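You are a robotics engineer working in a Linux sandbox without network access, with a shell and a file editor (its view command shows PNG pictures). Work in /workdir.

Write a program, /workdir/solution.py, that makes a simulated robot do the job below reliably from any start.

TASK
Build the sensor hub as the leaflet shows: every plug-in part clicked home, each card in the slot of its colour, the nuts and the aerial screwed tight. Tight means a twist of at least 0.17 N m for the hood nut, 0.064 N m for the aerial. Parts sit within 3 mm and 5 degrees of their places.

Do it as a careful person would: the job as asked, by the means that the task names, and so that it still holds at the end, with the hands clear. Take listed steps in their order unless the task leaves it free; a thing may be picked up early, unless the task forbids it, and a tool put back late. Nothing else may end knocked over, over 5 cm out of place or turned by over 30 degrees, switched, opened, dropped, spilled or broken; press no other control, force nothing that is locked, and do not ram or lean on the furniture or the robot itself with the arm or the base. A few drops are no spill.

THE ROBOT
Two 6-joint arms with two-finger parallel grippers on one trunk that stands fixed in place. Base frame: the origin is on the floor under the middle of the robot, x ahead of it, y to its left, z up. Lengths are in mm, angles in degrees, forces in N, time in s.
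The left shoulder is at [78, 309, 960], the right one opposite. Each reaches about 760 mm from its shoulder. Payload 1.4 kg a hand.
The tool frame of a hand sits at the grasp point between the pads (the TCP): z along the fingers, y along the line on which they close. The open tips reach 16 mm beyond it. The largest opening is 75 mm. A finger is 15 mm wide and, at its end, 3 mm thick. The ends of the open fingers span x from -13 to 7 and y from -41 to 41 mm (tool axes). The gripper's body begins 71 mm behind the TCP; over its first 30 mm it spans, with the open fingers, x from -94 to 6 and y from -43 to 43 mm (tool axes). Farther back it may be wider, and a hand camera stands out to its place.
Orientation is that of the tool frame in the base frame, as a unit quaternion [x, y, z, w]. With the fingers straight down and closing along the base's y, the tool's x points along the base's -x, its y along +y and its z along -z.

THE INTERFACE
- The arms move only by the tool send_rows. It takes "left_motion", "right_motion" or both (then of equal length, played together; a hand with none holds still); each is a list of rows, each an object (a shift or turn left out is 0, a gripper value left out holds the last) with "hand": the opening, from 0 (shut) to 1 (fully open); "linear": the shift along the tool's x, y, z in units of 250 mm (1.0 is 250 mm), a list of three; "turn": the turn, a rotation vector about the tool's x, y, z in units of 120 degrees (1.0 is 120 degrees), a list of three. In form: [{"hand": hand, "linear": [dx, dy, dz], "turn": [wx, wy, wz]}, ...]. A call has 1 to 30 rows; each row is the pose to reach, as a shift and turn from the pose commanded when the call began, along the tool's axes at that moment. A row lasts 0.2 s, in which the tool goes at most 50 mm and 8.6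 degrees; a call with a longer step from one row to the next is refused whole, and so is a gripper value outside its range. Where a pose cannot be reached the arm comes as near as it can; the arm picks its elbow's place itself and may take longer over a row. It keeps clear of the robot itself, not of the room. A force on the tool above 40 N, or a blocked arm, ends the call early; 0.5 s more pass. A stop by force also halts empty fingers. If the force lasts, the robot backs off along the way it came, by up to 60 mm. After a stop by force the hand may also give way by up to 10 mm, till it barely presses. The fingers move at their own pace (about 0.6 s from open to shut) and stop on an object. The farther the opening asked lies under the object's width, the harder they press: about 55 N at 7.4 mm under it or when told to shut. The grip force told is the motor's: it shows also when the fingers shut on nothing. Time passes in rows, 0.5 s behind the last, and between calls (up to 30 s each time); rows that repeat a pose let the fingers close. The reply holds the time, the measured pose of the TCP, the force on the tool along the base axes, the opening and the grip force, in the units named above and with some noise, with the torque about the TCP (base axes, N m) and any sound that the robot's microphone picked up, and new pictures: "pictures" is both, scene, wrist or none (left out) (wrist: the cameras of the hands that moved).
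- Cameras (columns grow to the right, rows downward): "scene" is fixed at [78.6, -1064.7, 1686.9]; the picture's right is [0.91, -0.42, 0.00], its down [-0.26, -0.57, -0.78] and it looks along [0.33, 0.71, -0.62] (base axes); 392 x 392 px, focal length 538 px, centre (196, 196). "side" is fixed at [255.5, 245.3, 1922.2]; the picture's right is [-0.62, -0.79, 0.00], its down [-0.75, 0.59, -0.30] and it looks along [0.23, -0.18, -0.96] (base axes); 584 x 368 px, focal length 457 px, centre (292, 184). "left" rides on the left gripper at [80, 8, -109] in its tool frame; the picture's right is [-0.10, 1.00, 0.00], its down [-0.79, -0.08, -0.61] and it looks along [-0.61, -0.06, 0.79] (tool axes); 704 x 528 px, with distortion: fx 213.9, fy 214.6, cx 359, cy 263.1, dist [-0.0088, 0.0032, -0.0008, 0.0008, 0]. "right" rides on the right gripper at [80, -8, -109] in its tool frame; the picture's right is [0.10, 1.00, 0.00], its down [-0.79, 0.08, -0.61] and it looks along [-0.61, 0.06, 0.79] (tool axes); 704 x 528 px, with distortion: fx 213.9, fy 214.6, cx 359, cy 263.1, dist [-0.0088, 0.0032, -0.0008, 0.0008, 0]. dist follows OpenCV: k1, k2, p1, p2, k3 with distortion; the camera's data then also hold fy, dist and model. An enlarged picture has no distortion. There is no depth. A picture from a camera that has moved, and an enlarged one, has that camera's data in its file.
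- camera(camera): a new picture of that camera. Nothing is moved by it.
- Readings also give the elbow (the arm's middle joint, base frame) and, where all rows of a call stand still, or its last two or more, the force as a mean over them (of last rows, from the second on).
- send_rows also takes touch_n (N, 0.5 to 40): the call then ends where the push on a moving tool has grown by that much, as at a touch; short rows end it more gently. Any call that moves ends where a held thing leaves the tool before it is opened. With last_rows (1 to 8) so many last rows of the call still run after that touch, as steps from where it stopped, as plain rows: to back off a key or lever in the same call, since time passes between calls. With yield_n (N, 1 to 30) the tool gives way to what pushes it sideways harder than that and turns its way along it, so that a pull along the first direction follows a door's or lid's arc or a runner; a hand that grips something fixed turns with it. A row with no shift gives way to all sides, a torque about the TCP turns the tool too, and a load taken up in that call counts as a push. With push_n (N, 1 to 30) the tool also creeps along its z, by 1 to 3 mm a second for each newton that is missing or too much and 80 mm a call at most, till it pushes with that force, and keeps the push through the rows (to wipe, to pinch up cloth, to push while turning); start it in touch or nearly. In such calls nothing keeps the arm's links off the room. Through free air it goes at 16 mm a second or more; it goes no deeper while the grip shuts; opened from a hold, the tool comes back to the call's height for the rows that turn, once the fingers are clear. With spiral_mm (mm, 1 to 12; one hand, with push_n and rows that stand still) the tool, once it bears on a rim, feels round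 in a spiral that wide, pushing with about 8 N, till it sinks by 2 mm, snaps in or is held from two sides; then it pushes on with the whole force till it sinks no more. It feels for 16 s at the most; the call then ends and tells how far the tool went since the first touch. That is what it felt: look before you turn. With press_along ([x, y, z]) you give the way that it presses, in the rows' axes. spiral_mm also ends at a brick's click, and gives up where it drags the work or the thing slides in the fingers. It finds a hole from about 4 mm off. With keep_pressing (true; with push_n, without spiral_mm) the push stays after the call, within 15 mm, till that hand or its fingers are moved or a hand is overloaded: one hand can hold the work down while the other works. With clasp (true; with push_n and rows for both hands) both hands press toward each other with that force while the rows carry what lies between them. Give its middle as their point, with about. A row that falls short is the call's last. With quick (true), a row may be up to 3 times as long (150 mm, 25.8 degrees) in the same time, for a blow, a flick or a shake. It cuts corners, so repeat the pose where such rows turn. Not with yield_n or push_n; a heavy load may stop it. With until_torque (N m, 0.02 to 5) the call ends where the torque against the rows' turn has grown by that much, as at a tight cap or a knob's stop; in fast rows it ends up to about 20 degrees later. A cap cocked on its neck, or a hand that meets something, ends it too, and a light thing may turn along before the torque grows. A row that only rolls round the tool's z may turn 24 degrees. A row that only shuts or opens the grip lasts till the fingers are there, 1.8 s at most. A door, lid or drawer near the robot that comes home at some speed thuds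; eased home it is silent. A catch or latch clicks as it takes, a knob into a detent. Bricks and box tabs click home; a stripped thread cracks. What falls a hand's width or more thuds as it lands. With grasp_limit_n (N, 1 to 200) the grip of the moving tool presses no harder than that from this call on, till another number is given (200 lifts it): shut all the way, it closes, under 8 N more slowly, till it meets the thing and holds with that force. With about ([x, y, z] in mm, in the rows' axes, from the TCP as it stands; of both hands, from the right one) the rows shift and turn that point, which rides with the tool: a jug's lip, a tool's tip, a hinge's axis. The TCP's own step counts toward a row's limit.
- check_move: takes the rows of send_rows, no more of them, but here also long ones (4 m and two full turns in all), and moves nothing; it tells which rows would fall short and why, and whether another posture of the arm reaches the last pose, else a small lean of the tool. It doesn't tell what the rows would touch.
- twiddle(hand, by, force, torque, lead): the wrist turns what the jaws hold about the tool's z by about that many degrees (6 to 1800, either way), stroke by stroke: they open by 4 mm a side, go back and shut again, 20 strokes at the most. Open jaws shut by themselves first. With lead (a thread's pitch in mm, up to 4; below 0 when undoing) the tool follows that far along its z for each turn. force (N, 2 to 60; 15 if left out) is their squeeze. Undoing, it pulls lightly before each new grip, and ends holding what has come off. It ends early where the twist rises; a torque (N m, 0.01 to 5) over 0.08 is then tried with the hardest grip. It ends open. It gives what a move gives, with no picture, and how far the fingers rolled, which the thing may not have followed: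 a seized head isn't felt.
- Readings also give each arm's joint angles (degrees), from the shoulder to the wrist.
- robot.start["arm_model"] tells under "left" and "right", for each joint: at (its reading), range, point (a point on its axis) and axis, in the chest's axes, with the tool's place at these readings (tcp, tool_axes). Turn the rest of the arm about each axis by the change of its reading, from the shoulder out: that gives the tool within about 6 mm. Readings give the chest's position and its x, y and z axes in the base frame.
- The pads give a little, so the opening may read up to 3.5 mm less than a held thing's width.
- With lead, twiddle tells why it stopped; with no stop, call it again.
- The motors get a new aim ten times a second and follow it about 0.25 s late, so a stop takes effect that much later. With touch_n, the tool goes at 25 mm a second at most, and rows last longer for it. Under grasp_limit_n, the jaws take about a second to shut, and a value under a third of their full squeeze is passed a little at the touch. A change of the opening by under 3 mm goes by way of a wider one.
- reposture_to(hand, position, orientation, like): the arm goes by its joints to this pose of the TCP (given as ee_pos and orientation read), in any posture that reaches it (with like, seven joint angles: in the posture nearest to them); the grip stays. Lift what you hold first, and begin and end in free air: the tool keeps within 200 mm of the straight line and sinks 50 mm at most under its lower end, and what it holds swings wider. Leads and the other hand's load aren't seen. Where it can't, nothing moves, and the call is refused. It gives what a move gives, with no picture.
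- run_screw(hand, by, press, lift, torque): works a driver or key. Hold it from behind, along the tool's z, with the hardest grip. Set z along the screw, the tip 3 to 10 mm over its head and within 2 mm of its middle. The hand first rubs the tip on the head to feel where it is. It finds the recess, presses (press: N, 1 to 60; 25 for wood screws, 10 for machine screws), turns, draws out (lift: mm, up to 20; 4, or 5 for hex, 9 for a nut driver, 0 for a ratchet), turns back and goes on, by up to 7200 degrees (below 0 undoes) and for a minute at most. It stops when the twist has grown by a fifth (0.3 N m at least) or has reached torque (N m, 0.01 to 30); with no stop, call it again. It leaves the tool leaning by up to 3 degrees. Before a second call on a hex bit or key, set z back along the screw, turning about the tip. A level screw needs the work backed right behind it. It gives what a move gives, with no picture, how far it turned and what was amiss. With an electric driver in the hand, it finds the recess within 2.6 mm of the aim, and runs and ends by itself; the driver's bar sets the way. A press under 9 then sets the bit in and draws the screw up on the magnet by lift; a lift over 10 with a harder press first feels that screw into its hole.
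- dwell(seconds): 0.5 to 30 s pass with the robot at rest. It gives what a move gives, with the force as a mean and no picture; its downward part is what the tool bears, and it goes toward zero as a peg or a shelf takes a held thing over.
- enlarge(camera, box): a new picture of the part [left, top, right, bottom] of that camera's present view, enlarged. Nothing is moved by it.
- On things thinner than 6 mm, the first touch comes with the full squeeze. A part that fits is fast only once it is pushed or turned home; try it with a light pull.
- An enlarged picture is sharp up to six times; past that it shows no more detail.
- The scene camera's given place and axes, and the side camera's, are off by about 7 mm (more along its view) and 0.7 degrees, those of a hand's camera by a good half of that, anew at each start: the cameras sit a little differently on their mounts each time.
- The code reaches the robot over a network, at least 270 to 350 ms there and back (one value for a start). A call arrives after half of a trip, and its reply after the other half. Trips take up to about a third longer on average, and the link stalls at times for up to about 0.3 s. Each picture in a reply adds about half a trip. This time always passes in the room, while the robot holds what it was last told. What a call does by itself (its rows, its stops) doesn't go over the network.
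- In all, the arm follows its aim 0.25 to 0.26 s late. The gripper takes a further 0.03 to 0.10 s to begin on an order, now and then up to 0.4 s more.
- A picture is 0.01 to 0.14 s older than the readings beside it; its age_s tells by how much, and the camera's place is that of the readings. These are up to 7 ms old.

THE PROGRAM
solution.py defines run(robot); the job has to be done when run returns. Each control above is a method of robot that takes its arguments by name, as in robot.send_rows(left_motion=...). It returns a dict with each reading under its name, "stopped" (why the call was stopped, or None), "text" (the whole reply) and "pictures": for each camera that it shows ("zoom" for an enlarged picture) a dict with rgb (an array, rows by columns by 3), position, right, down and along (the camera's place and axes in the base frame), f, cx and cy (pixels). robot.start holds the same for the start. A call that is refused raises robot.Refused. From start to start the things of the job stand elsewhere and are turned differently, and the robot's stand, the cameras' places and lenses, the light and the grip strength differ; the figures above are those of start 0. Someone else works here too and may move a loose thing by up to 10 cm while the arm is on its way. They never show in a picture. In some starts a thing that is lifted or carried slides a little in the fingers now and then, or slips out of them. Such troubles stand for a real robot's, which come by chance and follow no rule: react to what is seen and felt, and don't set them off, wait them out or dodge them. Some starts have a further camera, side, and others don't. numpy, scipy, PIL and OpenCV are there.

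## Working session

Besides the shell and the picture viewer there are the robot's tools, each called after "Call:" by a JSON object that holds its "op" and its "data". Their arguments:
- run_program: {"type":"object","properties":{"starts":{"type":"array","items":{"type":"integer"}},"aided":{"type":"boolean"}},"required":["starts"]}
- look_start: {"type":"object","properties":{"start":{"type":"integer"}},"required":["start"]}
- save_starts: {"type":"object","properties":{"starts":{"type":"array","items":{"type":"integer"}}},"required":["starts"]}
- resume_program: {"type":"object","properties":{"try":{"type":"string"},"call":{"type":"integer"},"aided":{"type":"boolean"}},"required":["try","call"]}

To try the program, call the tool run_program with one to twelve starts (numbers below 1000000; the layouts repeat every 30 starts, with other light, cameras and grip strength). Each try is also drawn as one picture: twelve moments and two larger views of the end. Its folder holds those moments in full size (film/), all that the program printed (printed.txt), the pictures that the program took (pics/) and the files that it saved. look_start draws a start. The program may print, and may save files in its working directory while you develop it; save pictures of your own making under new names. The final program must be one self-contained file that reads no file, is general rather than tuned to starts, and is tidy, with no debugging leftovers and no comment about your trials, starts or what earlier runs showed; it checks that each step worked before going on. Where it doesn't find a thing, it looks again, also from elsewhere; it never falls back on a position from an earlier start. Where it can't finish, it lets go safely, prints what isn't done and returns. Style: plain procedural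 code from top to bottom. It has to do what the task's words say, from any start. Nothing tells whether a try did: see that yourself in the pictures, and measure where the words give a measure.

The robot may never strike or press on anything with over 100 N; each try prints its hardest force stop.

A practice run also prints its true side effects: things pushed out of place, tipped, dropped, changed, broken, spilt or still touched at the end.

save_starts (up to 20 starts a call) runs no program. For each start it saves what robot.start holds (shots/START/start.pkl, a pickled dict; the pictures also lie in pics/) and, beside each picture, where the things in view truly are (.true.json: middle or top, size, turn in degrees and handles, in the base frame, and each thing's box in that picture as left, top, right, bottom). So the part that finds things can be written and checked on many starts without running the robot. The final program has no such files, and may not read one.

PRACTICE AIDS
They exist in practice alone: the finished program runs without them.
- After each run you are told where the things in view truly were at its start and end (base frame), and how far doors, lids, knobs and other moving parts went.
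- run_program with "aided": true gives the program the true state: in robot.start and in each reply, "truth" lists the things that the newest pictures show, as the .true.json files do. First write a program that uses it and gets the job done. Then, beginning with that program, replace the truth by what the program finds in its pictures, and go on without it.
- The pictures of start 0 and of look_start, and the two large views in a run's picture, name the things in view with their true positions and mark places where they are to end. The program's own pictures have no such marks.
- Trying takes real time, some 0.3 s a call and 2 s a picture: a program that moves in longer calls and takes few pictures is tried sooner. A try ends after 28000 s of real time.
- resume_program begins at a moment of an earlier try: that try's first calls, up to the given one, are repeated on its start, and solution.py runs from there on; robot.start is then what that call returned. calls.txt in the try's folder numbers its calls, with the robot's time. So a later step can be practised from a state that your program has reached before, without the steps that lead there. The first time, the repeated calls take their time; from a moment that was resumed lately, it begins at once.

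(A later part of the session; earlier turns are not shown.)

Call:
{"op": "run_program", "data": {"starts": [40,41,42,43,44,45,46,47,48,49]}}

```text
start 40: the program ran to its end; ended at 16 s after 11 calls; force stops 0; side effects: none; picture: runs/019_start40/film.png
truly, at the start (base frame, mm): hub chassis middle [518.0, -52.0, 786.0], turned -93.0 degrees; main board middle [676.0, 337.0, 762.0], turned 72.0 degrees; hub hood middle [586.0, -374.0, 780.0], turned -87.0 degrees; blue sensor card middle [671.0, -2.0, 744.0], turned -2.0 degrees; yellow sensor card middle [543.0, 178.0, 750.0], turned 83.0 degrees; red sensor card middle [432.0, 324.0, 749.0], turned -125.0 degrees; relay middle [430.0, 404.0, 753.0], turned 172.0 degrees; relay middle [341.0, -20.0, 753.0], turned 157.0 degrees; relay middle [402.0, 11.0, 753.0], turned 98.0 degrees; fuse carrier middle [390.0, 134.0, 749.0], turned 70.0 degrees; fuse carrier middle [383.0, 61.0, 749.0], turned 22.0 degrees; flex connector middle [637.0, -69.0, 759.0], turned 7.0 degrees; flex connector middle [672.0, -237.0, 759.0], turned -83.0 degrees; flex connector middle [680.0, -320.0, 759.0], turned 58.0 degrees; flex connector middle [345.0, -248.0, 759.0], turned 66.0 degrees; terminal plug middle [404.0, -190.0, 749.0], turned -18.0 degrees
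truly, at the end (base frame, mm): hub chassis middle [518.0, -52.0, 786.0], turned -93.0 degrees; main board middle [676.0, 337.0, 762.0], turned 72.0 degrees; hub hood middle [586.0, -374.0, 780.0], turned -87.0 degrees; blue sensor card middle [671.0, -2.0, 744.0], turned -2.0 degrees; yellow sensor card middle [543.0, 178.0, 750.0], turned 83.0 degrees; red sensor card middle [432.0, 324.0, 749.0], turned -125.0 degrees; relay middle [430.0, 404.0, 753.0], turned 172.0 degrees; relay middle [341.0, -20.0, 753.0], turned 157.0 degrees; relay middle [402.0, 11.0, 753.0], turned 98.0 degrees; fuse carrier middle [390.0, 134.0, 749.0], turned 70.0 degrees; fuse carrier middle [383.0, 61.0, 749.0], turned 22.0 degrees; flex connector middle [637.0, -69.0, 759.0], turned 7.0 degrees; flex connector middle [672.0, -237.0, 759.0], turned -83.0 degrees; flex connector middle [680.0, -320.0, 759.0], turned 58.0 degrees; flex connector middle [345.0, -248.0, 759.0], turned 66.0 degrees; terminal plug middle [404.0, -190.0, 749.0], turned -18.0 degrees
CRASH                                              ~~~~~^^^
IndexError: list index out of range

start 41: the program ran to its end; ended at 9 s after 5 calls; force stops 0; side effects: none; picture: runs/019_start41/film.png
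truly, at the start (base frame, mm): hub chassis middle [530.0, -10.0, 786.0], turned -90.0 degrees; main board middle [605.0, 348.0, 765.0], turned 82.0 degrees; hub hood middle [626.0, -356.0, 780.0], turned -85.0 degrees; blue sensor card middle [434.0, 484.0, 744.0], turned -96.0 degrees; yellow sensor card middle [436.0, 191.0, 744.0], turned 110.0 degrees; red sensor card middle [316.0, 285.0, 744.0], turned -158.0 degrees; relay middle [342.0, 467.0, 753.0], turned 151.0 degrees; relay middle [352.0, 349.0, 753.0], turned -94.0 degrees; relay middle [413.0, 32.0, 753.0], turned -127.0 degrees; fuse carrier middle [374.0, 230.0, 749.0], turned -70.0 degrees; fuse carrier middle [359.0, -208.0, 749.0], turned 108.0 degrees; flex connector middle [361.0, -498.0, 759.0], turned -156.0 degrees; flex connector middle [479.0, -349.0, 759.0], turned 61.0 degrees; flex connector middle [415.0, -180.0, 759.0], turned -164.0 degrees; flex connector middle [491.0, -246.0, 759.0], turned -90.0 degrees; terminal plug middle [527.0, -439.0, 749.0], turned 15.0 degrees
truly, at the end (base frame, mm): hub chassis middle [530.0, -10.0, 786.0], turned -90.0 degrees; main board middle [605.0, 348.0, 765.0], turned 82.0 degrees; hub hood middle [626.0, -356.0, 780.0], turned -85.0 degrees; blue sensor card middle [434.0, 484.0, 744.0], turned -96.0 degrees; yellow sensor card middle [436.0, 191.0, 744.0], turned 110.0 degrees; red sensor card middle [316.0, 285.0, 744.0], turned -158.0 degrees; relay middle [342.0, 467.0, 753.0], turned 151.0 degrees; relay middle [352.0, 349.0, 753.0], turned -94.0 degrees; relay middle [413.0, 32.0, 753.0], turned -127.0 degrees; fuse carrier middle [374.0, 230.0, 749.0], turned -70.0 degrees; fuse carrier middle [359.0, -208.0, 749.0], turned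 108.0 degrees; flex connector middle [361.0, -498.0, 759.0], turned -156.0 degrees; flex connector middle [479.0, -349.0, 759.0], turned 61.0 degrees; flex connector middle [415.0, -180.0, 759.0], turned -164.0 degrees; flex connector middle [491.0, -246.0, 759.0], turned -90.0 degrees; terminal plug middle [527.0, -439.0, 749.0], turned 15.0 degrees
CRASH                                              ~~~~~^^^
IndexError: list index out of range

start 42: the program ran to its end; ended at 10 s after 5 calls; force stops 0; side effects: none; picture: runs/019_start42/film.png
truly, at the start (base frame, mm): hub chassis middle [608.0, 35.0, 786.0], turned -81.0 degrees; main board middle [625.0, 345.0, 765.0], turned -90.0 degrees; hub hood middle [678.0, -395.0, 780.0], turned 75.0 degrees; blue sensor card middle [526.0, 530.0, 744.0], turned -154.0 degrees; yellow sensor card middle [430.0, 524.0, 744.0], turned -110.0 degrees; red sensor card middle [739.0, 313.0, 744.0], turned -156.0 degrees; relay middle [449.0, 168.0, 753.0], turned -167.0 degrees; relay middle [402.0, 245.0, 753.0], turned -85.0 degrees; relay middle [378.0, -8.0, 753.0], turned 145.0 degrees; fuse carrier middle [418.0, 281.0, 749.0], turned 20.0 degrees; fuse carrier middle [544.0, -202.0, 749.0], turned -73.0 degrees; flex connector middle [389.0, 57.0, 759.0], turned 144.0 degrees; flex connector middle [420.0, -381.0, 759.0], turned -151.0 degrees; flex connector middle [561.0, -406.0, 759.0], turned 37.0 degrees; flex connector middle [426.0, -206.0, 759.0], turned 117.0 degrees; terminal plug middle [462.0, 108.0, 749.0], turned 39.0 degrees
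truly, at the end (base frame, mm): hub chassis middle [608.0, 35.0, 786.0], turned -81.0 degrees; main board middle [625.0, 345.0, 765.0], turned -90.0 degrees; hub hood middle [678.0, -395.0, 780.0], turned 75.0 degrees; blue sensor card middle [526.0, 530.0, 744.0], turned -154.0 degrees; yellow sensor card middle [430.0, 524.0, 744.0], turned -110.0 degrees; red sensor card middle [739.0, 313.0, 744.0], turned -156.0 degrees; relay middle [449.0, 168.0, 753.0], turned -167.0 degrees; relay middle [402.0, 245.0, 753.0], turned -85.0 degrees; relay middle [378.0, -8.0, 753.0], turned 145.0 degrees; fuse carrier middle [418.0, 281.0, 749.0], turned 20.0 degrees; fuse carrier middle [544.0, -202.0, 749.0], turned -73.0 degrees; flex connector middle [389.0, 57.0, 759.0], turned 144.0 degrees; flex connector middle [420.0, -381.0, 759.0], turned -151.0 degrees; flex connector middle [561.0, -406.0, 759.0], turned 37.0 degrees; flex connector middle [426.0, -206.0, 759.0], turned 117.0 degrees; terminal plug middle [462.0, 108.0, 749.0], turned 39.0 degrees
CRASH                                              ~~~~~^^^
IndexError: list index out of range

start 43: the program ran to its end; ended at 81 s after 51 calls; force stops 0; side effects: none; picture: runs/019_start43/film.png
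truly, at the start (base frame, mm): hub chassis middle [547.0, -86.0, 786.0], turned -87.0 degrees; main board middle [670.0, 303.0, 760.0], turned 83.0 degrees; hub hood middle [688.0, -460.0, 780.0], turned -104.0 degrees; blue sensor card middle [372.0, 236.0, 749.0], turned -9.0 degrees; yellow sensor card middle [441.0, 215.0, 750.0], turned 81.0 degrees; red sensor card middle [448.0, 118.0, 744.0], turned 117.0 degrees; relay middle [341.0, 357.0, 753.0], turned 4.0 degrees; relay middle [567.0, 105.0, 753.0], turned 10.0 degrees; relay middle [435.0, -9.0, 753.0], turned -3.0 degrees; fuse carrier middle [343.0, 73.0, 749.0], turned 49.0 degrees; fuse carrier middle [658.0, -40.0, 749.0], turned 163.0 degrees; flex connector middle [702.0, -89.0, 759.0], turned -154.0 degrees; flex connector middle [517.0, -297.0, 759.0], turned 115.0 degrees; flex connector middle [432.0, -327.0, 759.0], turned 109.0 degrees; flex connector middle [477.0, -330.0, 759.0], turned -81.0 degrees; terminal plug middle [390.0, -342.0, 749.0], turned -129.0 degrees
truly, at the end (base frame, mm): hub chassis middle [547.0, -86.0, 786.0], turned -87.0 degrees; main board middle [670.0, 303.0, 760.0], turned 83.0 degrees; hub hood middle [688.0, -460.0, 780.0], turned -104.0 degrees; blue sensor card middle [372.0, 236.0, 749.0], turned -9.0 degrees; yellow sensor card middle [441.0, 215.0, 750.0], turned 81.0 degrees; red sensor card middle [448.0, 118.0, 744.0], turned 117.0 degrees; relay middle [341.0, 357.0, 753.0], turned 4.0 degrees; relay middle [567.0, 105.0, 753.0], turned 10.0 degrees; relay middle [435.0, -9.0, 753.0], turned -3.0 degrees; fuse carrier middle [343.0, 73.0, 749.0], turned 49.0 degrees; fuse carrier middle [658.0, -40.0, 749.0], turned 163.0 degrees; flex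 connector middle [702.0, -89.0, 759.0], turned -154.0 degrees; flex connector middle [517.0, -297.0, 759.0], turned 115.0 degrees; flex connector middle [432.0, -327.0, 759.0], turned 109.0 degrees; flex connector middle [477.0, -330.0, 759.0], turned -81.0 degrees; terminal plug middle [390.0, -342.0, 749.0], turned -129.0 degrees
missing [] cpu 33

start 44: the program ran to its end; ended at 7 s after 5 calls; force stops 0; side effects: none; picture: runs/019_start44/film.png
truly, at the start (base frame, mm): hub chassis middle [600.0, 130.0, 786.0], turned -89.0 degrees; main board middle [704.0, 548.0, 764.0], turned -165.0 degrees; hub hood middle [638.0, -171.0, 780.0], turned -88.0 degrees; blue sensor card middle [493.0, 394.0, 760.0], turned 93.0 degrees; yellow sensor card middle [445.0, 295.0, 744.0], turned -152.0 degrees; red sensor card middle [479.0, 561.0, 744.0], turned -1.0 degrees; relay middle [384.0, 463.0, 753.0], turned -52.0 degrees; relay middle [679.0, 312.0, 753.0], turned 172.0 degrees; relay middle [481.0, 228.0, 753.0], turned -129.0 degrees; fuse carrier middle [488.0, 134.0, 749.0], turned -37.0 degrees; fuse carrier middle [524.0, -48.0, 749.0], turned 89.0 degrees; flex connector middle [488.0, -109.0, 759.0], turned -166.0 degrees; flex connector middle [440.0, -84.0, 759.0], turned -41.0 degrees; flex connector middle [371.0, -141.0, 759.0], turned 76.0 degrees; flex connector middle [721.0, -97.0, 759.0], turned 50.0 degrees; terminal plug middle [402.0, 222.0, 749.0], turned -113.0 degrees
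truly, at the end (base frame, mm): hub chassis middle [600.0, 130.0, 786.0], turned -89.0 degrees; main board middle [704.0, 548.0, 764.0], turned -165.0 degrees; hub hood middle [638.0, -171.0, 780.0], turned -88.0 degrees; blue sensor card middle [493.0, 394.0, 760.0], turned 93.0 degrees; yellow sensor card middle [445.0, 295.0, 744.0], turned -152.0 degrees; red sensor card middle [479.0, 561.0, 744.0], turned -1.0 degrees; relay middle [384.0, 463.0, 753.0], turned -52.0 degrees; relay middle [679.0, 312.0, 753.0], turned 172.0 degrees; relay middle [481.0, 228.0, 753.0], turned -129.0 degrees; fuse carrier middle [488.0, 134.0, 749.0], turned -37.0 degrees; fuse carrier middle [524.0, -48.0, 749.0], turned 89.0 degrees; flex connector middle [488.0, -109.0, 759.0], turned -166.0 degrees; flex connector middle [440.0, -84.0, 759.0], turned -41.0 degrees; flex connector middle [371.0, -141.0, 759.0], turned 76.0 degrees; flex connector middle [721.0, -97.0, 759.0], turned 50.0 degrees; terminal plug middle [402.0, 222.0, 749.0], turned -113.0 degrees
CRASH                                              ~~~~~^^^
IndexError: list index out of range

start 45: the program ran to its end; ended at 10 s after 5 calls; force stops 0; side effects: none; picture: runs/019_start45/film.png
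truly, at the start (base frame, mm): hub chassis middle [480.0, 140.0, 786.0], turned -90.0 degrees; main board middle [633.0, 570.0, 763.0], turned 52.0 degrees; hub hood middle [651.0, -209.0, 780.0], turned -27.0 degrees; blue sensor card middle [355.0, 357.0, 744.0], turned -172.0 degrees; yellow sensor card middle [299.0, 485.0, 744.0], turned 1.0 degrees; red sensor card middle [554.0, 396.0, 753.0], turned -92.0 degrees; relay middle [338.0, 8.0, 753.0], turned -126.0 degrees; relay middle [343.0, 120.0, 753.0], turned 2.0 degrees; relay middle [372.0, 274.0, 753.0], turned -30.0 degrees; fuse carrier middle [473.0, -80.0, 749.0], turned -22.0 degrees; fuse carrier middle [284.0, 361.0, 749.0], turned -20.0 degrees; flex connector middle [282.0, 258.0, 759.0], turned -91.0 degrees; flex connector middle [619.0, 79.0, 759.0], turned -81.0 degrees; flex connector middle [434.0, -353.0, 759.0], turned 171.0 degrees; flex connector middle [585.0, -5.0, 759.0], turned 54.0 degrees; terminal plug middle [323.0, 295.0, 749.0], turned 174.0 degrees
truly, at the end (base frame, mm): hub chassis middle [480.0, 140.0, 786.0], turned -90.0 degrees; main board middle [633.0, 570.0, 763.0], turned 52.0 degrees; hub hood middle [651.0, -209.0, 780.0], turned -27.0 degrees; blue sensor card middle [355.0, 357.0, 744.0], turned -172.0 degrees; yellow sensor card middle [299.0, 485.0, 744.0], turned 1.0 degrees; red sensor card middle [554.0, 396.0, 753.0], turned -92.0 degrees; relay middle [338.0, 8.0, 753.0], turned -126.0 degrees; relay middle [343.0, 120.0, 753.0], turned 2.0 degrees; relay middle [372.0, 274.0, 753.0], turned -30.0 degrees; fuse carrier middle [473.0, -80.0, 749.0], turned -22.0 degrees; fuse carrier middle [284.0, 361.0, 749.0], turned -20.0 degrees; flex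 connector middle [282.0, 258.0, 759.0], turned -91.0 degrees; flex connector middle [619.0, 79.0, 759.0], turned -81.0 degrees; flex connector middle [434.0, -353.0, 759.0], turned 171.0 degrees; flex connector middle [585.0, -5.0, 759.0], turned 54.0 degrees; terminal plug middle [323.0, 295.0, 749.0], turned 174.0 degrees
CRASH                                              ~~~~~^^^
IndexError: list index out of range

start 46: the program ran to its end; ended at 7 s after 5 calls; force stops 0; side effects: none; picture: runs/019_start46/film.png
truly, at the start (base frame, mm): hub chassis middle [462.0, 80.0, 786.0], turned -80.0 degrees; main board middle [551.0, 410.0, 765.0], turned -85.0 degrees; hub hood middle [549.0, -247.0, 780.0], turned -177.0 degrees; blue sensor card middle [325.0, 292.0, 744.0], turned -103.0 degrees; yellow sensor card middle [380.0, 585.0, 744.0], turned 113.0 degrees; red sensor card middle [434.0, 376.0, 752.0], turned -178.0 degrees; relay middle [287.0, 366.0, 753.0], turned 73.0 degrees; relay middle [328.0, 16.0, 753.0], turned 40.0 degrees; relay middle [279.0, 200.0, 753.0], turned -36.0 degrees; fuse carrier middle [336.0, 352.0, 749.0], turned -146.0 degrees; fuse carrier middle [296.0, 110.0, 749.0], turned 27.0 degrees; flex connector middle [424.0, -347.0, 759.0], turned 89.0 degrees; flex connector middle [352.0, -112.0, 759.0], turned 177.0 degrees; flex connector middle [293.0, -24.0, 759.0], turned 180.0 degrees; flex connector middle [467.0, -384.0, 759.0], turned -71.0 degrees; terminal plug middle [613.0, 55.0, 749.0], turned 154.0 degrees
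truly, at the end (base frame, mm): hub chassis middle [462.0, 80.0, 786.0], turned -80.0 degrees; main board middle [551.0, 410.0, 765.0], turned -85.0 degrees; hub hood middle [549.0, -247.0, 780.0], turned -177.0 degrees; blue sensor card middle [325.0, 292.0, 744.0], turned -103.0 degrees; yellow sensor card middle [380.0, 585.0, 744.0], turned 113.0 degrees; red sensor card middle [434.0, 376.0, 752.0], turned -178.0 degrees; relay middle [287.0, 366.0, 753.0], turned 73.0 degrees; relay middle [328.0, 16.0, 753.0], turned 40.0 degrees; relay middle [279.0, 200.0, 753.0], turned -36.0 degrees; fuse carrier middle [336.0, 352.0, 749.0], turned -146.0 degrees; fuse carrier middle [296.0, 110.0, 749.0], turned 27.0 degrees; flex connector middle [424.0, -347.0, 759.0], turned 89.0 degrees; flex connector middle [352.0, -112.0, 759.0], turned 177.0 degrees; flex connector middle [293.0, -24.0, 759.0], turned 180.0 degrees; flex connector middle [467.0, -384.0, 759.0], turned -71.0 degrees; terminal plug middle [613.0, 55.0, 749.0], turned 154.0 degrees
CRASH                                              ~~~~~^^^
IndexError: list index out of range

start 47: the program ran to its end; ended at 8 s after 5 calls; force stops 0; side effects: none; picture: runs/019_start47/film.png
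truly, at the start (base frame, mm): hub chassis middle [532.0, 126.0, 786.0], turned -89.0 degrees; main board middle [625.0, 424.0, 763.0], turned -2.0 degrees; hub hood middle [624.0, -254.0, 780.0], turned -90.0 degrees; blue sensor card middle [363.0, 426.0, 758.0], turned 58.0 degrees; yellow sensor card middle [340.0, 329.0, 744.0], turned 175.0 degrees; red sensor card middle [664.0, 239.0, 744.0], turned -134.0 degrees; relay middle [382.0, 209.0, 753.0], turned 155.0 degrees; relay middle [391.0, -3.0, 753.0], turned -136.0 degrees; relay middle [643.0, -19.0, 753.0], turned -26.0 degrees; fuse carrier middle [332.0, 182.0, 749.0], turned 173.0 degrees; fuse carrier middle [326.0, 138.0, 749.0], turned -8.0 degrees; flex connector middle [333.0, -268.0, 759.0], turned -35.0 degrees; flex connector middle [643.0, -75.0, 759.0], turned -17.0 degrees; flex connector middle [543.0, -152.0, 759.0], turned -123.0 degrees; flex connector middle [479.0, -67.0, 759.0], turned 60.0 degrees; terminal plug middle [526.0, -376.0, 749.0], turned 119.0 degrees
truly, at the end (base frame, mm): hub chassis middle [532.0, 126.0, 786.0], turned -89.0 degrees; main board middle [625.0, 424.0, 763.0], turned -2.0 degrees; hub hood middle [624.0, -254.0, 780.0], turned -90.0 degrees; blue sensor card middle [363.0, 426.0, 758.0], turned 58.0 degrees; yellow sensor card middle [340.0, 329.0, 744.0], turned 175.0 degrees; red sensor card middle [664.0, 239.0, 744.0], turned -134.0 degrees; relay middle [382.0, 209.0, 753.0], turned 155.0 degrees; relay middle [391.0, -3.0, 753.0], turned -136.0 degrees; relay middle [643.0, -19.0, 753.0], turned -26.0 degrees; fuse carrier middle [332.0, 182.0, 749.0], turned 173.0 degrees; fuse carrier middle [326.0, 138.0, 749.0], turned -8.0 degrees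; flex connector middle [333.0, -268.0, 759.0], turned -35.0 degrees; flex connector middle [643.0, -75.0, 759.0], turned -17.0 degrees; flex connector middle [543.0, -152.0, 759.0], turned -123.0 degrees; flex connector middle [479.0, -67.0, 759.0], turned 60.0 degrees; terminal plug middle [526.0, -376.0, 749.0], turned 119.0 degrees
CRASH                                              ~~~~~^^^
IndexError: list index out of range

start 48: the program ran to its end; ended at 7 s after 5 calls; force stops 0; side effects: none; picture: runs/019_start48/film.png
truly, at the start (base frame, mm): hub chassis middle [580.0, 90.0, 786.0], turned -90.0 degrees; main board middle [739.0, 433.0, 761.0], turned -29.0 degrees; hub hood middle [639.0, -256.0, 780.0], turned -90.0 degrees; blue sensor card middle [387.0, 360.0, 744.0], turned 151.0 degrees; yellow sensor card middle [475.0, 552.0, 770.0], turned 148.0 degrees; red sensor card middle [398.0, 480.0, 748.0], turned 17.0 degrees; relay middle [501.0, 316.0, 753.0], turned 29.0 degrees; relay middle [463.0, 230.0, 753.0], turned -172.0 degrees; relay middle [393.0, 286.0, 753.0], turned -44.0 degrees; fuse carrier middle [695.0, 58.0, 749.0], turned -33.0 degrees; fuse carrier middle [699.0, 130.0, 749.0], turned 119.0 degrees; flex connector middle [426.0, -117.0, 759.0], turned -173.0 degrees; flex connector middle [454.0, -30.0, 759.0], turned 1.0 degrees; flex connector middle [387.0, -200.0, 759.0], turned -122.0 degrees; flex connector middle [469.0, 125.0, 759.0], turned 92.0 degrees; terminal plug middle [702.0, -12.0, 749.0], turned -177.0 degrees
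truly, at the end (base frame, mm): hub chassis middle [580.0, 90.0, 786.0], turned -90.0 degrees; main board middle [739.0, 433.0, 761.0], turned -29.0 degrees; hub hood middle [639.0, -256.0, 780.0], turned -90.0 degrees; blue sensor card middle [387.0, 360.0, 744.0], turned 151.0 degrees; yellow sensor card middle [475.0, 552.0, 770.0], turned 148.0 degrees; red sensor card middle [398.0, 480.0, 748.0], turned 17.0 degrees; relay middle [501.0, 316.0, 753.0], turned 29.0 degrees; relay middle [463.0, 230.0, 753.0], turned -172.0 degrees; relay middle [393.0, 286.0, 753.0], turned -44.0 degrees; fuse carrier middle [695.0, 58.0, 749.0], turned -33.0 degrees; fuse carrier middle [699.0, 130.0, 749.0], turned 119.0 degrees; flex connector middle [426.0, -117.0, 759.0], turned -173.0 degrees; flex connector middle [454.0, -30.0, 759.0], turned 1.0 degrees; flex connector middle [387.0, -200.0, 759.0], turned -122.0 degrees; flex connector middle [469.0, 125.0, 759.0], turned 92.0 degrees; terminal plug middle [702.0, -12.0, 749.0], turned -177.0 degrees
CRASH                                              ~~~~~^^^
IndexError: list index out of range

start 49: the program ran to its end; ended at 9 s after 5 calls; force stops 0; side effects: none; picture: runs/019_start49/film.png
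truly, at the start (base frame, mm): hub chassis middle [659.0, -77.0, 786.0], turned -80.0 degrees; main board middle [690.0, 359.0, 765.0], turned 77.0 degrees; hub hood middle [774.0, -458.0, 780.0], turned -47.0 degrees; blue sensor card middle [439.0, 332.0, 744.0], turned -119.0 degrees; yellow sensor card middle [511.0, 438.0, 744.0], turned -171.0 degrees; red sensor card middle [455.0, 236.0, 744.0], turned -30.0 degrees; relay middle [471.0, -16.0, 753.0], turned 166.0 degrees; relay middle [548.0, 143.0, 753.0], turned -55.0 degrees; relay middle [456.0, 138.0, 753.0], turned -7.0 degrees; fuse carrier middle [465.0, -177.0, 749.0], turned -119.0 degrees; fuse carrier middle [734.0, -291.0, 749.0], turned 119.0 degrees; flex connector middle [499.0, 32.0, 759.0], turned 65.0 degrees; flex connector middle [482.0, -549.0, 759.0], turned -105.0 degrees; flex connector middle [640.0, -287.0, 759.0], turned -19.0 degrees; flex connector middle [408.0, -92.0, 759.0], turned 39.0 degrees; terminal plug middle [519.0, -257.0, 749.0], turned -108.0 degrees
truly, at the end (base frame, mm): hub chassis middle [659.0, -77.0, 786.0], turned -80.0 degrees; main board middle [690.0, 359.0, 765.0], turned 77.0 degrees; hub hood middle [774.0, -458.0, 780.0], turned -47.0 degrees; blue sensor card middle [439.0, 332.0, 744.0], turned -119.0 degrees; yellow sensor card middle [511.0, 438.0, 744.0], turned -171.0 degrees; red sensor card middle [455.0, 236.0, 744.0], turned -30.0 degrees; relay middle [471.0, -16.0, 753.0], turned 166.0 degrees; relay middle [548.0, 143.0, 753.0], turned -55.0 degrees; relay middle [456.0, 138.0, 753.0], turned -7.0 degrees; fuse carrier middle [465.0, -177.0, 749.0], turned -119.0 degrees; fuse carrier middle [734.0, -291.0, 749.0], turned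 119.0 degrees; flex connector middle [499.0, 32.0, 759.0], turned 65.0 degrees; flex connector middle [482.0, -549.0, 759.0], turned -105.0 degrees; flex connector middle [640.0, -287.0, 759.0], turned -19.0 degrees; flex connector middle [408.0, -92.0, 759.0], turned 39.0 degrees; terminal plug middle [519.0, -257.0, 749.0], turned -108.0 degrees
CRASH                                              ~~~~~^^^
IndexError: list index out of range
```

```bash
cd /workdir && ls && ls src dev ana tools && wc -l src/*.py && tail -20 runs/019_start41/log.txt && cat dev/dbg.py && cat dev/t5.py && cat m.sh
```

```text
__pycache__
ana
b.sh
dev
m.sh
pics
runs
shots
solution.py
src
start0
tools
v
ana:
aer.py
aer2.py
aer3.py
cal1.py
cal16.pkl
cal2.py
cal3.py
cal4.pkl
cal4.py
cal7.pkl
cal8.pkl
faces.py
find1.py
find2.py
fr.py
fr2.py
m1.py
maps.py
mock.py
parts1.pkl
parts1.py
parts2.py
reach.py
rec1.py
replay.py
slot.py
why.py

dev:
d_vision_old.py
dbg.py
e1.py
e2.py
e3.py
e4.py
e5.py
e6.py
lib0.py
params.py
t1.py
t2.py
t3.py
t4.py
t5.py

src:
a_geo.py
b_arm.py
c_models.py
d_vision.py
e_state.py
f_move.py
g_look.py
h_plan.py
i_find.py
j_grasps.py
k_handle.py
l_drag.py
m_build.py

tools:
ed.py
jl.py
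mont.py
off.py
ov.py
rv.py
tq.py
   91 src/a_geo.py
   51 src/b_arm.py
  150 src/c_models.py
  172 src/d_vision.py
  137 src/e_state.py
  125 src/f_move.py
   64 src/g_look.py
  109 src/h_plan.py
  337 src/i_find.py
  198 src/j_grasps.py
  186 src/k_handle.py
  128 src/l_drag.py
  135 src/m_build.py
 1883 total
  File "solution.py", line 1942, in run
    try: main(robot)
         ~~~~^^^^^^^
  File "solution.py", line 1946, in main
    begin(robot); log(os.getcwd()); prepare()
                                    ~~~~~~~^^
  File "solution.py", line 1880, in prepare
    pictures = survey(lambda: False)
  File "solution.py", line 1161, in survey
    pictures.append(discover(hand))
                    ~~~~~~~~^^^^^^
  File "solution.py", line 1109, in discover
    recognise(picture, thing, big_poses(picture, colours, thing['kind']))
    ~~~~~~~~~^^^^^^^^^^^^^^^^^^^^^^^^^^^^^^^^^^^^^^^^^^^^^^^^^^^^^^^^^^^^
  File "solution.py", line 1935, in recognise
    log(f"  recog p{picture.get('n')} {thing['kind']} {len(poses)} {'YES' if ok else 'no'}", *([place_of(thing).round(), round(yaw_of(pose_of(thing))), round(lean_of(pose_of(thing)))] if ok else [poses[0][:3, 3].round()]), f'{time.process_time() - t:.1f}s')
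                                                                                                                                                                                                    ~~~~~^^^
IndexError: list index out of range

[5] CHECKPOINT end 5


# ---------------------------------------------------------------- DEV
import pickle, time, os, traceback, json
np.set_printoptions(precision=2, suppress=True, linewidth=220)
DBG = {'n': 0, 'pic': 0, 'log': None, 'calls': []}
def log(*a):
    if DBG['log'] is None: DBG['log'] = open('log.txt', 'w')
    print(f"[{DBG['n']}]", *a, file=DBG['log'], flush=True)
def extra(r):
    return ' | '.join(l for l in r['text'].split('\n') if not l.startswith(('left', 'right', 'time', 'chest')) and 'of its own' not in l)
_call = call
def call(name, **kw):
    try: r = _call(name, **kw)
    except Exception as e:
        DBG['n'] += 1; log('REFUSED', name, str(e)[:200]); raise
    DBG['n'] += 1; DBG['r'] = r if 'left_ee_pos' in r else DBG.get('r')
    DBG['calls'].append((name, {k: v for k, v in kw.items() if not k.endswith('motion')}, {k: v for k, v in r.items() if k not in ('pictures', 'text')}, {h: dict(q=ARMS[h]['q'], aim=ARMS[h].get('aim')) for h in HANDS}))
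    if extra(r) or r.get('stopped'): log('   >', name, r.get('stopped'), extra(r))
    return r
_enlarged = enlarged
def enlarged(hand, corners):
    p = _enlarged(hand, corners); p['n'] = DBG['n']
    cv2.imwrite(f"p{p['n']:04d}.jpg", p['rgb'][..., ::-1], [cv2.IMWRITE_JPEG_QUALITY, 96, cv2.IMWRITE_JPEG_SAMPLING_FACTOR, cv2.IMWRITE_JPEG_SAMPLING_FACTOR_444])
    pickle.dump({**{k: v for k, v in p.items() if k != 'rgb'}, 'fits': [], 'arms': {h: (ARMS[h]['q'], ARMS[h]['width']) for h in HANDS}}, open(f"p{p['n']:04d}.pkl", 'wb'))
    return p
_fit = fit
def fit(picture, shape, guess, spread, others=(), search=12, start=None):
    r = _fit(picture, shape, guess, spread, others, search, start); DBG['fit'] = (guess, spread, others, search, r); return r
_fit.last = None
_correct = correct
def correct(rates, residual, noise, gate):
    DBG['chi'] = residual @ np.linalg.inv(rates @ WORLD['spread'] @ rates.T + noise) @ residual
    return _correct(rates, residual, noise, gate)
def kind_of(shape): return next((k for k, s in SHAPES.items() if s is shape), None)
_measure = measure
def measure(picture, shape, function, slots, others, *a, **k):
    DBG['chi'] = -1; t = time.process_time(); ok = _measure(picture, shape, function, slots, others, *a, **k)
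    guess, spread, others, search, (pose, share, found, noise) = DBG['fit']
    log(f"   see p{picture.get('n')} {picture['hand'][0]} {kind_of(shape)} {'ok' if ok else 'NO'} sh {share:.2f} chi {DBG['chi']:.0f} srch {search:.0f} d", twist(inv(guess) @ pose).round(1), 'sd', np.sqrt(np.diag(noise)).round(1), f'{time.process_time() - t:.1f}s')
    name = f"p{picture.get('n', 0):04d}.pkl"
    if os.path.exists(name):
        d = pickle.load(open(name, 'rb')); d['fits'].append(dict(kind=kind_of(shape), guess=guess, spread=spread, search=search, pose=pose, share=share, ok=ok, others=[(kind_of(s), T, len(s)) for s, T in others])); pickle.dump(d, open(name, 'wb'))
    return ok
def checkpoint(name):
    pickle.dump(({k: v for k, v in WORLD.items() if k != 'robot'}, ARMS, THINGS, DBG['n']), open(f'ck_{name}.pkl', 'wb')); log('CHECKPOINT', name, DBG['n'])
def restore(robot, path):
    w, a, t, DBG['n'] = pickle.load(open(path, 'rb')); WORLD.update(w, robot=robot); ARMS.update(a); THINGS[:] = t
_recognise = recognise
def recognise(picture, thing, poses):
    t = time.process_time(); ok = _recognise(picture, thing, poses)
    log(f"  recog p{picture.get('n')} {thing['kind']} {len(poses)} {'YES' if ok else 'no'}", *([place_of(thing).round(), round(yaw_of(pose_of(thing))), round(lean_of(pose_of(thing)))] if ok else [poses[0][:3, 3].round()]), f'{time.process_time() - t:.1f}s')
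    name = f"p{picture.get('n', 0):04d}.pkl"; d = pickle.load(open(name, 'rb'))
    d.setdefault('recog', []).append(dict(kind=thing['kind'], poses=poses, ok=ok, camera=camera_pose(picture['hand'], picture['q']))); pickle.dump(d, open(name, 'wb'))
    return ok
def force(hand):
    r = DBG['r']; return np.array(r.get(hand + '_mean force', r[hand + '_contact_force']))
def run(robot):
    try: main(robot)
    except Exception: log(traceback.format_exc()); print("CRASH", traceback.format_exc()[-90:])
    finally: pickle.dump(DBG['calls'], open('calls.pkl', 'wb')); checkpoint('end')
def main(robot):
    begin(robot); log(os.getcwd()); prepare()
    print('missing', [t['kind'] for t in THINGS if not t['found']], 'cpu', round(time.process_time())); checkpoint('survey')
#!/bin/bash
cd /workdir; cat src/[a-y]_*.py dev/dbg.py "$@" > solution.py; python3 -m py_compile solution.py; date
```

```bash
cd /workdir && cat src/a_geo.py src/b_arm.py src/c_models.py
```

```text
import itertools
import re

import cv2
import numpy as np
from scipy.ndimage import maximum_filter1d
from scipy.spatial import ConvexHull
from scipy.spatial.transform import Rotation

TABLE = 740.0
HANDS = ('left', 'right')
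SIDE = {'left': 1, 'right': -1}
OTHER = {'left': 'right', 'right': 'left'}


# ---------------------------------------------------------------- poses

def vec(*values):
    return np.array(values, float)


def first(items):
    return items[0]


def norm(v):
    return float(np.linalg.norm(v))


def unit(v):
    return v / np.maximum(np.linalg.norm(v, axis=-1, keepdims=True), 1e-9)


def wrap(angle, period=360):
    return (angle + period / 2) % period - period / 2


def shift(x, y, z):
    pose = np.eye(4)
    pose[:3, 3] = x, y, z
    return pose


def turn(x, y, z):
    """The pose of a rotation vector in degrees."""
    pose = np.eye(4)
    pose[:3, :3] = cv2.Rodrigues(np.radians(vec(x, y, z)))[0]
    return pose


def frame(place, axes):
    pose = shift(*place)
    pose[:3, :3] = Rotation.from_matrix(axes).as_matrix()
    return pose


def rotvec(pose):
    return Rotation.from_matrix(pose[..., :3, :3]).as_rotvec(degrees=True)


def twist(pose):
    return np.concatenate([pose[..., :3, 3], rotvec(pose)], -1)


def from_twist(v):
    return shift(*v[:3]) @ turn(*v[3:])


def inv(pose):
    return np.linalg.inv(pose)


def apply(pose, points):
    return points @ pose[:3, :3].T + pose[:3, 3]


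def yaw_of(pose):
    return float(np.degrees(np.arctan2(pose[1, 0] - pose[0, 1], pose[0, 0] + pose[1, 1])))


def lean_of(pose):
    return float(np.degrees(np.arccos(np.clip(pose[2, 2], -1, 1))))


def upright(x, y, z, yaw):
    return shift(x, y, z) @ turn(0, 0, yaw)


def pointing(yaw, tilt=0.0):
    """Fingers down, leaning by tilt so that they point toward the heading yaw."""
    return turn(0, 0, yaw) @ turn(0, 180 - tilt, 0)


# ---------------------------------------------------------------- kinematics

LOWEST = vec(-148, -88, 20, -88, 2, -118)
HIGHEST = vec(173, 118, 175, 88, 178, 118)
STIFFNESS = vec(80, 80, 80, 20, 10, 10)
FRICTION = vec(0.33, 0.9, 0.5, 0.6, 0.55, 0.45)


def shoulder(hand):
    return shift(60, 300 * SIDE[hand], 960)


def chain(hand, q):
    """The tool's pose seen from the shoulder."""
    s = SIDE[hand]
    return (turn(0, 0, -s * q[0]) @ shift(20, 0, 0) @ turn(0, q[1], 0) @ shift(0, 0, 264)
            @ turn(0, q[2] - 90, 0) @ shift(245, 0, 60) @ turn(0, q[3], 0) @ shift(74, 0, 0)
            @ turn(0, 0, s * (q[4] - 90)) @ turn(-s * q[5], 0, 0) @ turn(0, 90, 0) @ shift(44, 0, 166.3))


def unchain(hand, pose):
    """The joint angles for tool poses seen from the shoulder. Out of reach, the elbow comes out straight."""
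    x, y, z, place = (pose[..., :3, i] for i in range(4))
    wrist = place - 166.3 * z - 44 * x
    heading = np.arctan2(wrist[..., 1], wrist[..., 0])
    ahead = np.stack([np.cos(heading), np.sin(heading), 0 * heading], -1)
    aside = np.stack([-np.sin(heading), np.cos(heading), 0 * heading], -1)
    swing = np.arcsin(np.clip((z * aside).sum(-1), -1, 1))
    pitch = np.arctan2(-z[..., 2], (z * ahead).sum(-1))
    roll = np.arctan2((x * aside).sum(-1), (y * aside).sum(-1))
    out = (wrist * ahead).sum(-1) - 20 - 74 * np.cos(pitch)
    up = wrist[..., 2] + 74 * np.sin(pitch)
    upper, fore = 264, np.hypot(245, 60)
    bend = np.arccos(np.clip((out ** 2 + up ** 2 - upper ** 2 - fore ** 2) / (2 * upper * fore), -1, 1))
    lift = np.arctan2(out, up) - np.arctan2(fore * np.sin(bend), upper + fore * np.cos(bend))
    elbow, s = bend + np.arctan2(60, 245), SIDE[hand]
    return np.degrees(np.stack([-s * heading, lift, elbow, pitch - lift - elbow + np.pi / 2,
                                s * swing + np.pi / 2, -s * roll], -1))


def leeway(q):
    return np.minimum(q - LOWEST, HIGHEST - q).min(-1)


def mount(hand):
    """The hand camera's given pose in the tool frame."""
    s = SIDE[hand]
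    right, along = vec(-0.0978 * s, 0.9952, 0), vec(-0.6093, -0.0599 * s, 0.7907)
    return frame(vec(80, 8 * s, -109.1), np.stack([right, np.cross(along, right), along], 1))


# ---------------------------------------------------------------- shapes of the things

COLOURS = {
    'table': (140, 146, 144), 'pcb': (25, 85, 58), 'cream': (190, 182, 150), 'green': (55, 150, 70),
    'black': (28, 28, 30), 'white': (200, 200, 195), 'gold': (185, 145, 50), 'metal': (165, 165, 178),
    'post': (120, 122, 118), 'blue': (35, 90, 180), 'yellow': (210, 175, 35), 'red': (180, 40, 40),
    'orange': (215, 105, 30), 'purple': (115, 40, 160), 'hood': (50, 80, 120), 'brown': (90, 55, 30),
    'finger': (40, 40, 40)}
MATERIALS = list(COLOURS)
CARDS = ('blue', 'yellow', 'red')


def solid(points, material, radius=0.0):
    """A convex body: its corners, face planes, edges with their two faces, and edge radius."""
    points = np.array(points, float)
    hull = ConvexHull(points)
    planes, face = np.unique(hull.equations.round(5) + 0.0, axis=0, return_inverse=True)
    edges = [[*(set(corners) & set(hull.simplices[j])), face[i], face[j]]
             for i, corners in enumerate(hull.simplices) for j in hull.neighbors[i] if face[i] < face[j]]
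    return {'points': points, 'planes': planes, 'edges': np.array(edges), 'radius': radius,
            'material': MATERIALS.index(material)}


def box(xs, ys, zs, material, radius=0.0):
    return solid(list(itertools.product(xs, ys, zs)), material, radius)


def span(middle, size):
    return middle - size / 2, middle + size / 2


def rod(x, y, zs, width, material, sides=16, top=None, phase=0.0):
    angles = (np.arange(sides) + phase) * 2 * np.pi / sides
    return solid([(x + w / 2 * np.cos(a), y + w / 2 * np.sin(a), z)
                  for z, w in zip(zs, (width, top or width)) for a in angles], material)


def wall(xs, ys, height, material, inner):
    """A socket's wall, chamfered at the top on its inner side (an axis and a sign)."""
    points = [(x, y, z) for x in xs for y in ys for z in (0, height - 1.2, height)]
    axis, sign = inner
    edge = (xs, ys)[axis][sign > 0]
    return solid([np.array(p) - np.eye(3)[axis] * sign * 1.2 * (p[2] == height and p[axis] == edge)
                  for p in points], material)


def socket(x, y, length, width, height, material, key=None):
    xs, ys = span(x, length), span(y, width)
    fronts = [xs] if key is None else [(xs[0], x + key - 2.1), (x + key + 2.1, xs[1])]
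    return [wall((xs[0], xs[0] + 2), ys, height, material, (0, 1)),
            wall((xs[1] - 2, xs[1]), ys, height, material, (0, -1)),
            wall(xs, (ys[1] - 2, ys[1]), height, material, (1, -1))] + [
        wall(part, (ys[0], ys[0] + 2), height, material, (1, 1)) for part in fronts]


def finger_shape(width):
    """Both fingers at an opening and the gripper's body, in the tool frame."""
    sections = [(16, -7, 0, 2), (-10, -30.4, 0.8, 6.5), (-30, -47.8, 2, 14.8), (-50, -75, 4.1, 23.3), (-62, -94, 4.6, 24)]
    shape = [box((-96, 8), (-62, 62), (-100, -60), 'finger')]
    for side in (-1, 1):
        rings = [[(x, side * (width / 2 + y), z) for x in (back, 6) for y in (inner, outer)]
                 for z, back, inner, outer in sections]
        shape += [solid(a + b, 'finger') for a, b in zip(rings, rings[1:])]
    return shape


def card_shape(colour):
    return [box((-0.7, 0.7), (-28, 28), (5, 34), colour), box((-0.7, 0.7), (-28, 6.7), (0, 5), colour),
            box((-0.7, 0.7), (9.3, 28), (0, 5), colour), box((-6, 6), (-16, 16), (34, 44), colour, 1),
            box((0.7, 1.7), (-11, -1), (14.5, 24.5), 'black'), box((0.7, 1.7), (5, 15), (16.5, 21.5), 'black'),
            rod(0, -10, (44, 44.1), 5.5, 'white')]


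# Where the plug-in parts go on the board, and the sockets' length, width, height, material and key.
PLACES = {'blue': [(-95, 20)], 'yellow': [(-67, 20)], 'red': [(-39, 20)],
          'relay': [(98, 38), (66, 38), (34, 38)], 'fuse': [(82, -3), (42, -3)],
          'flex': [(-96, -48), (-64, -48), (-32, -48), (0, -48)], 'terminal': [(32, -48), (64, -48), (96, -48)]}
SOCKETS = {'relay': (19.6, 32.6, 7, 'black', 3.8), 'fuse': (30.6, 14.6, 6, 'black', None),
           'flex': (28.6, 16.6, 4.2, 'cream', 5), 'terminal': (26.6, 18.6, 6, 'green', 5)}
PLATE = 16.7
PINS = [(-109, 58), (109, -12)]
STANDOFFS = [(x, y) for x in (-109, 0, 109) for y in (-58, 58)] + PINS[1:]
POSTS = [(-125, 24), (125, 24)]


def board_shape():
    shape = [box((-115, 115), (-65, 65), (-1.6, 0), 'pcb'), box((-14, 8), (-11.5, 27.5), (0, 24.4), 'black', 1),
             box(span(-3, 18.5), span(8, 7.5), (24.4, 24.45), 'white')]
    shape += [rod(x, y, (0, 0.05), 7.7, 'gold') for x, y in PINS]
    shape += [box(span(x, 7.8), span(-31, 4.4), (0, 1), 'black') for x in range(-100, 100, 32)]
    for colour in CARDS:
        x, y = PLACES[colour][0]
        shape += [box(span(x, 18.6), span(y, 69.3), (0, 0.05), colour), box(span(x, 6.7), span(y, 40.4), (0, 7.4), 'black')]
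        shape += [box(span(x, 7.9), span(y + side * 28.2, 7.3), (0, 20), 'white') for side in (-1, 1)]
    return shape + [body for kind in SOCKETS for x, y in PLACES[kind] for body in socket(x, y, *SOCKETS[kind])]


def chassis_shape():
    return ([box((-145, 145), (-75, 75), (4.5, PLATE - 1), 'table'), box((-145, 145), (-75, 75), (PLATE - 1, PLATE), 'metal', 0.5)]
            + [rod(x, y, (PLATE, PLATE + 9), 8.5, 'gold', 6, phase=0.5) for x, y in STANDOFFS]
            + [rod(x, y, (PLATE + 9, PLATE + 14.5), 3.7, 'post', 8) for x, y in PINS]
            + [rod(x, y, (PLATE, PLATE + 63.6), 11.2, 'post', 6, phase=0.5) for x, y in POSTS]
            + [rod(x, y, (PLATE + 63.6, PLATE + 79.5), 6, 'post', 8) for x, y in POSTS])


def hood_shape():
    return [box((-138, 138), (-38, 47), (0, 65.4), 'hood', 1), box((-138, 138), (-47, 46.9), (7.2, 65.5), 'hood', 1),
            box(span(0, 53), span(0, 16), (65.5, 80.5), 'black', 1.5), box(span(-70, 67), span(-30, 14.7), (65.5, 65.55), 'white'),
            rod(75, 0, (65.5, 68), 12.2, 'gold', 6, phase=0.5), rod(75, 0, (68, 76.5), 5, 'gold', 8),
            *[rod(x, 0, (65.5, 65.55), 5.8, 'black') for x, _ in POSTS]]


SHAPES = {
    'chassis': chassis_shape(), 'board': board_shape(), 'hood': hood_shape(),
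    **{colour: card_shape(colour) for colour in CARDS},
    'relay': [box((-7.5, 7.5), (-14, 14), (4.2, 27), 'orange', 1), box(span(0, 14.7), span(0, 27.5), (0, 4.2), 'black'),
              box(span(3.8, 3.3), (-16, -14), (1, 4.4), 'orange'), box(span(0, 6.8), span(-10.8, 3.4), (27, 27.1), 'white')],
    'fuse': [box((-13, 13), (-5, 5), (0, 18), 'purple', 1)] + [box(span(x, 6.1), (-5.1, 5.1), (0, 3.7), 'white') for x in (-8, 8)],
    'flex': [box((-12, 12), (-6, 6), (0, 12), 'cream', 1), box(span(5, 2.7), (-8, -6), (1, 4), 'cream'),
             box(span(-5.5, 9.8), (-0.2, 0.2), (12, 31.4), 'brown'), box(span(-5.5, 9.7), span(0, 3.9), (31.4, 38), 'black', 0.5)],
    'terminal': [box((-11, 11), (-7, 7), (0, 18), 'green', 1), box(span(5, 3), (-9, -7), (1, 5), 'green')]
    + [box(span(x, 4), (-7.1, -7), (8.5, 13.5), 'black') for x in (-7.1, 0, 7.1)]
    + [rod(x, 1, (18, 18.2), 4.5, 'white') for x in (-7.1, 0, 7.1)],
    'nut': [rod(0, 0, (0, 11.5), 24, 'black', 20)],
    'aerial': [rod(0, 0, (0, 13.4), 15.2, 'gold'), rod(0, 0, (13.4, 28), 15.3, 'black'), rod(0, 0, (28, 34.5), 15.3, 'black', top=9.8),
               rod(0, 0, (34.5, 74), 9.8, 'black', top=8), rod(0, 0, (74, 76), 8, 'black', top=5)]}
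CORNERS = {kind: np.concatenate([body['points'] for body in shape]) for kind, shape in SHAPES.items()}
MIDDLES = {kind: (points.min(0) + points.max(0)) / 2 for kind, points in CORNERS.items()}
COUNTS = {'chassis': 1, 'board': 1, 'hood': 1, **{kind: len(PLACES[kind]) for kind in PLACES}, 'nut': 2, 'aerial': 1}
SYMMETRY = {'fuse': 180, 'nut': 20, 'aerial': 20}
WRIST = [box((-76, -12), (-32, 32), (-205, -100), 'finger'), box((-140, -12), (-36, 36), (-205, -132), 'finger'),
         box((8, 66), (-22, 22), (-125, -80), 'finger'), box((64, 96), (-24, 24), (-126, -94), 'finger')]


def skin(shape):
    """Points on the surface of a shape, for finding how near something comes to it."""
    cloud = []
    for body in shape:
        low, high = body['points'].min(0), body['points'].max(0)
        if high[2] - low[2] > 0.3:
            spacing = 2.5 if (high - low).max() < 100 else 5
            axes = [np.linspace(a, b, int((b - a) / spacing) + 2) for a, b in zip(low, high)]
            grid = np.stack(np.meshgrid(*axes), -1).reshape(-1, 3)
            cloud += [grid[(grid == high).any(1) | (grid == low)[:, :2].any(1)]]
    return np.concatenate(cloud)


SKINS = {kind: skin(shape) for kind, shape in SHAPES.items()}
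```

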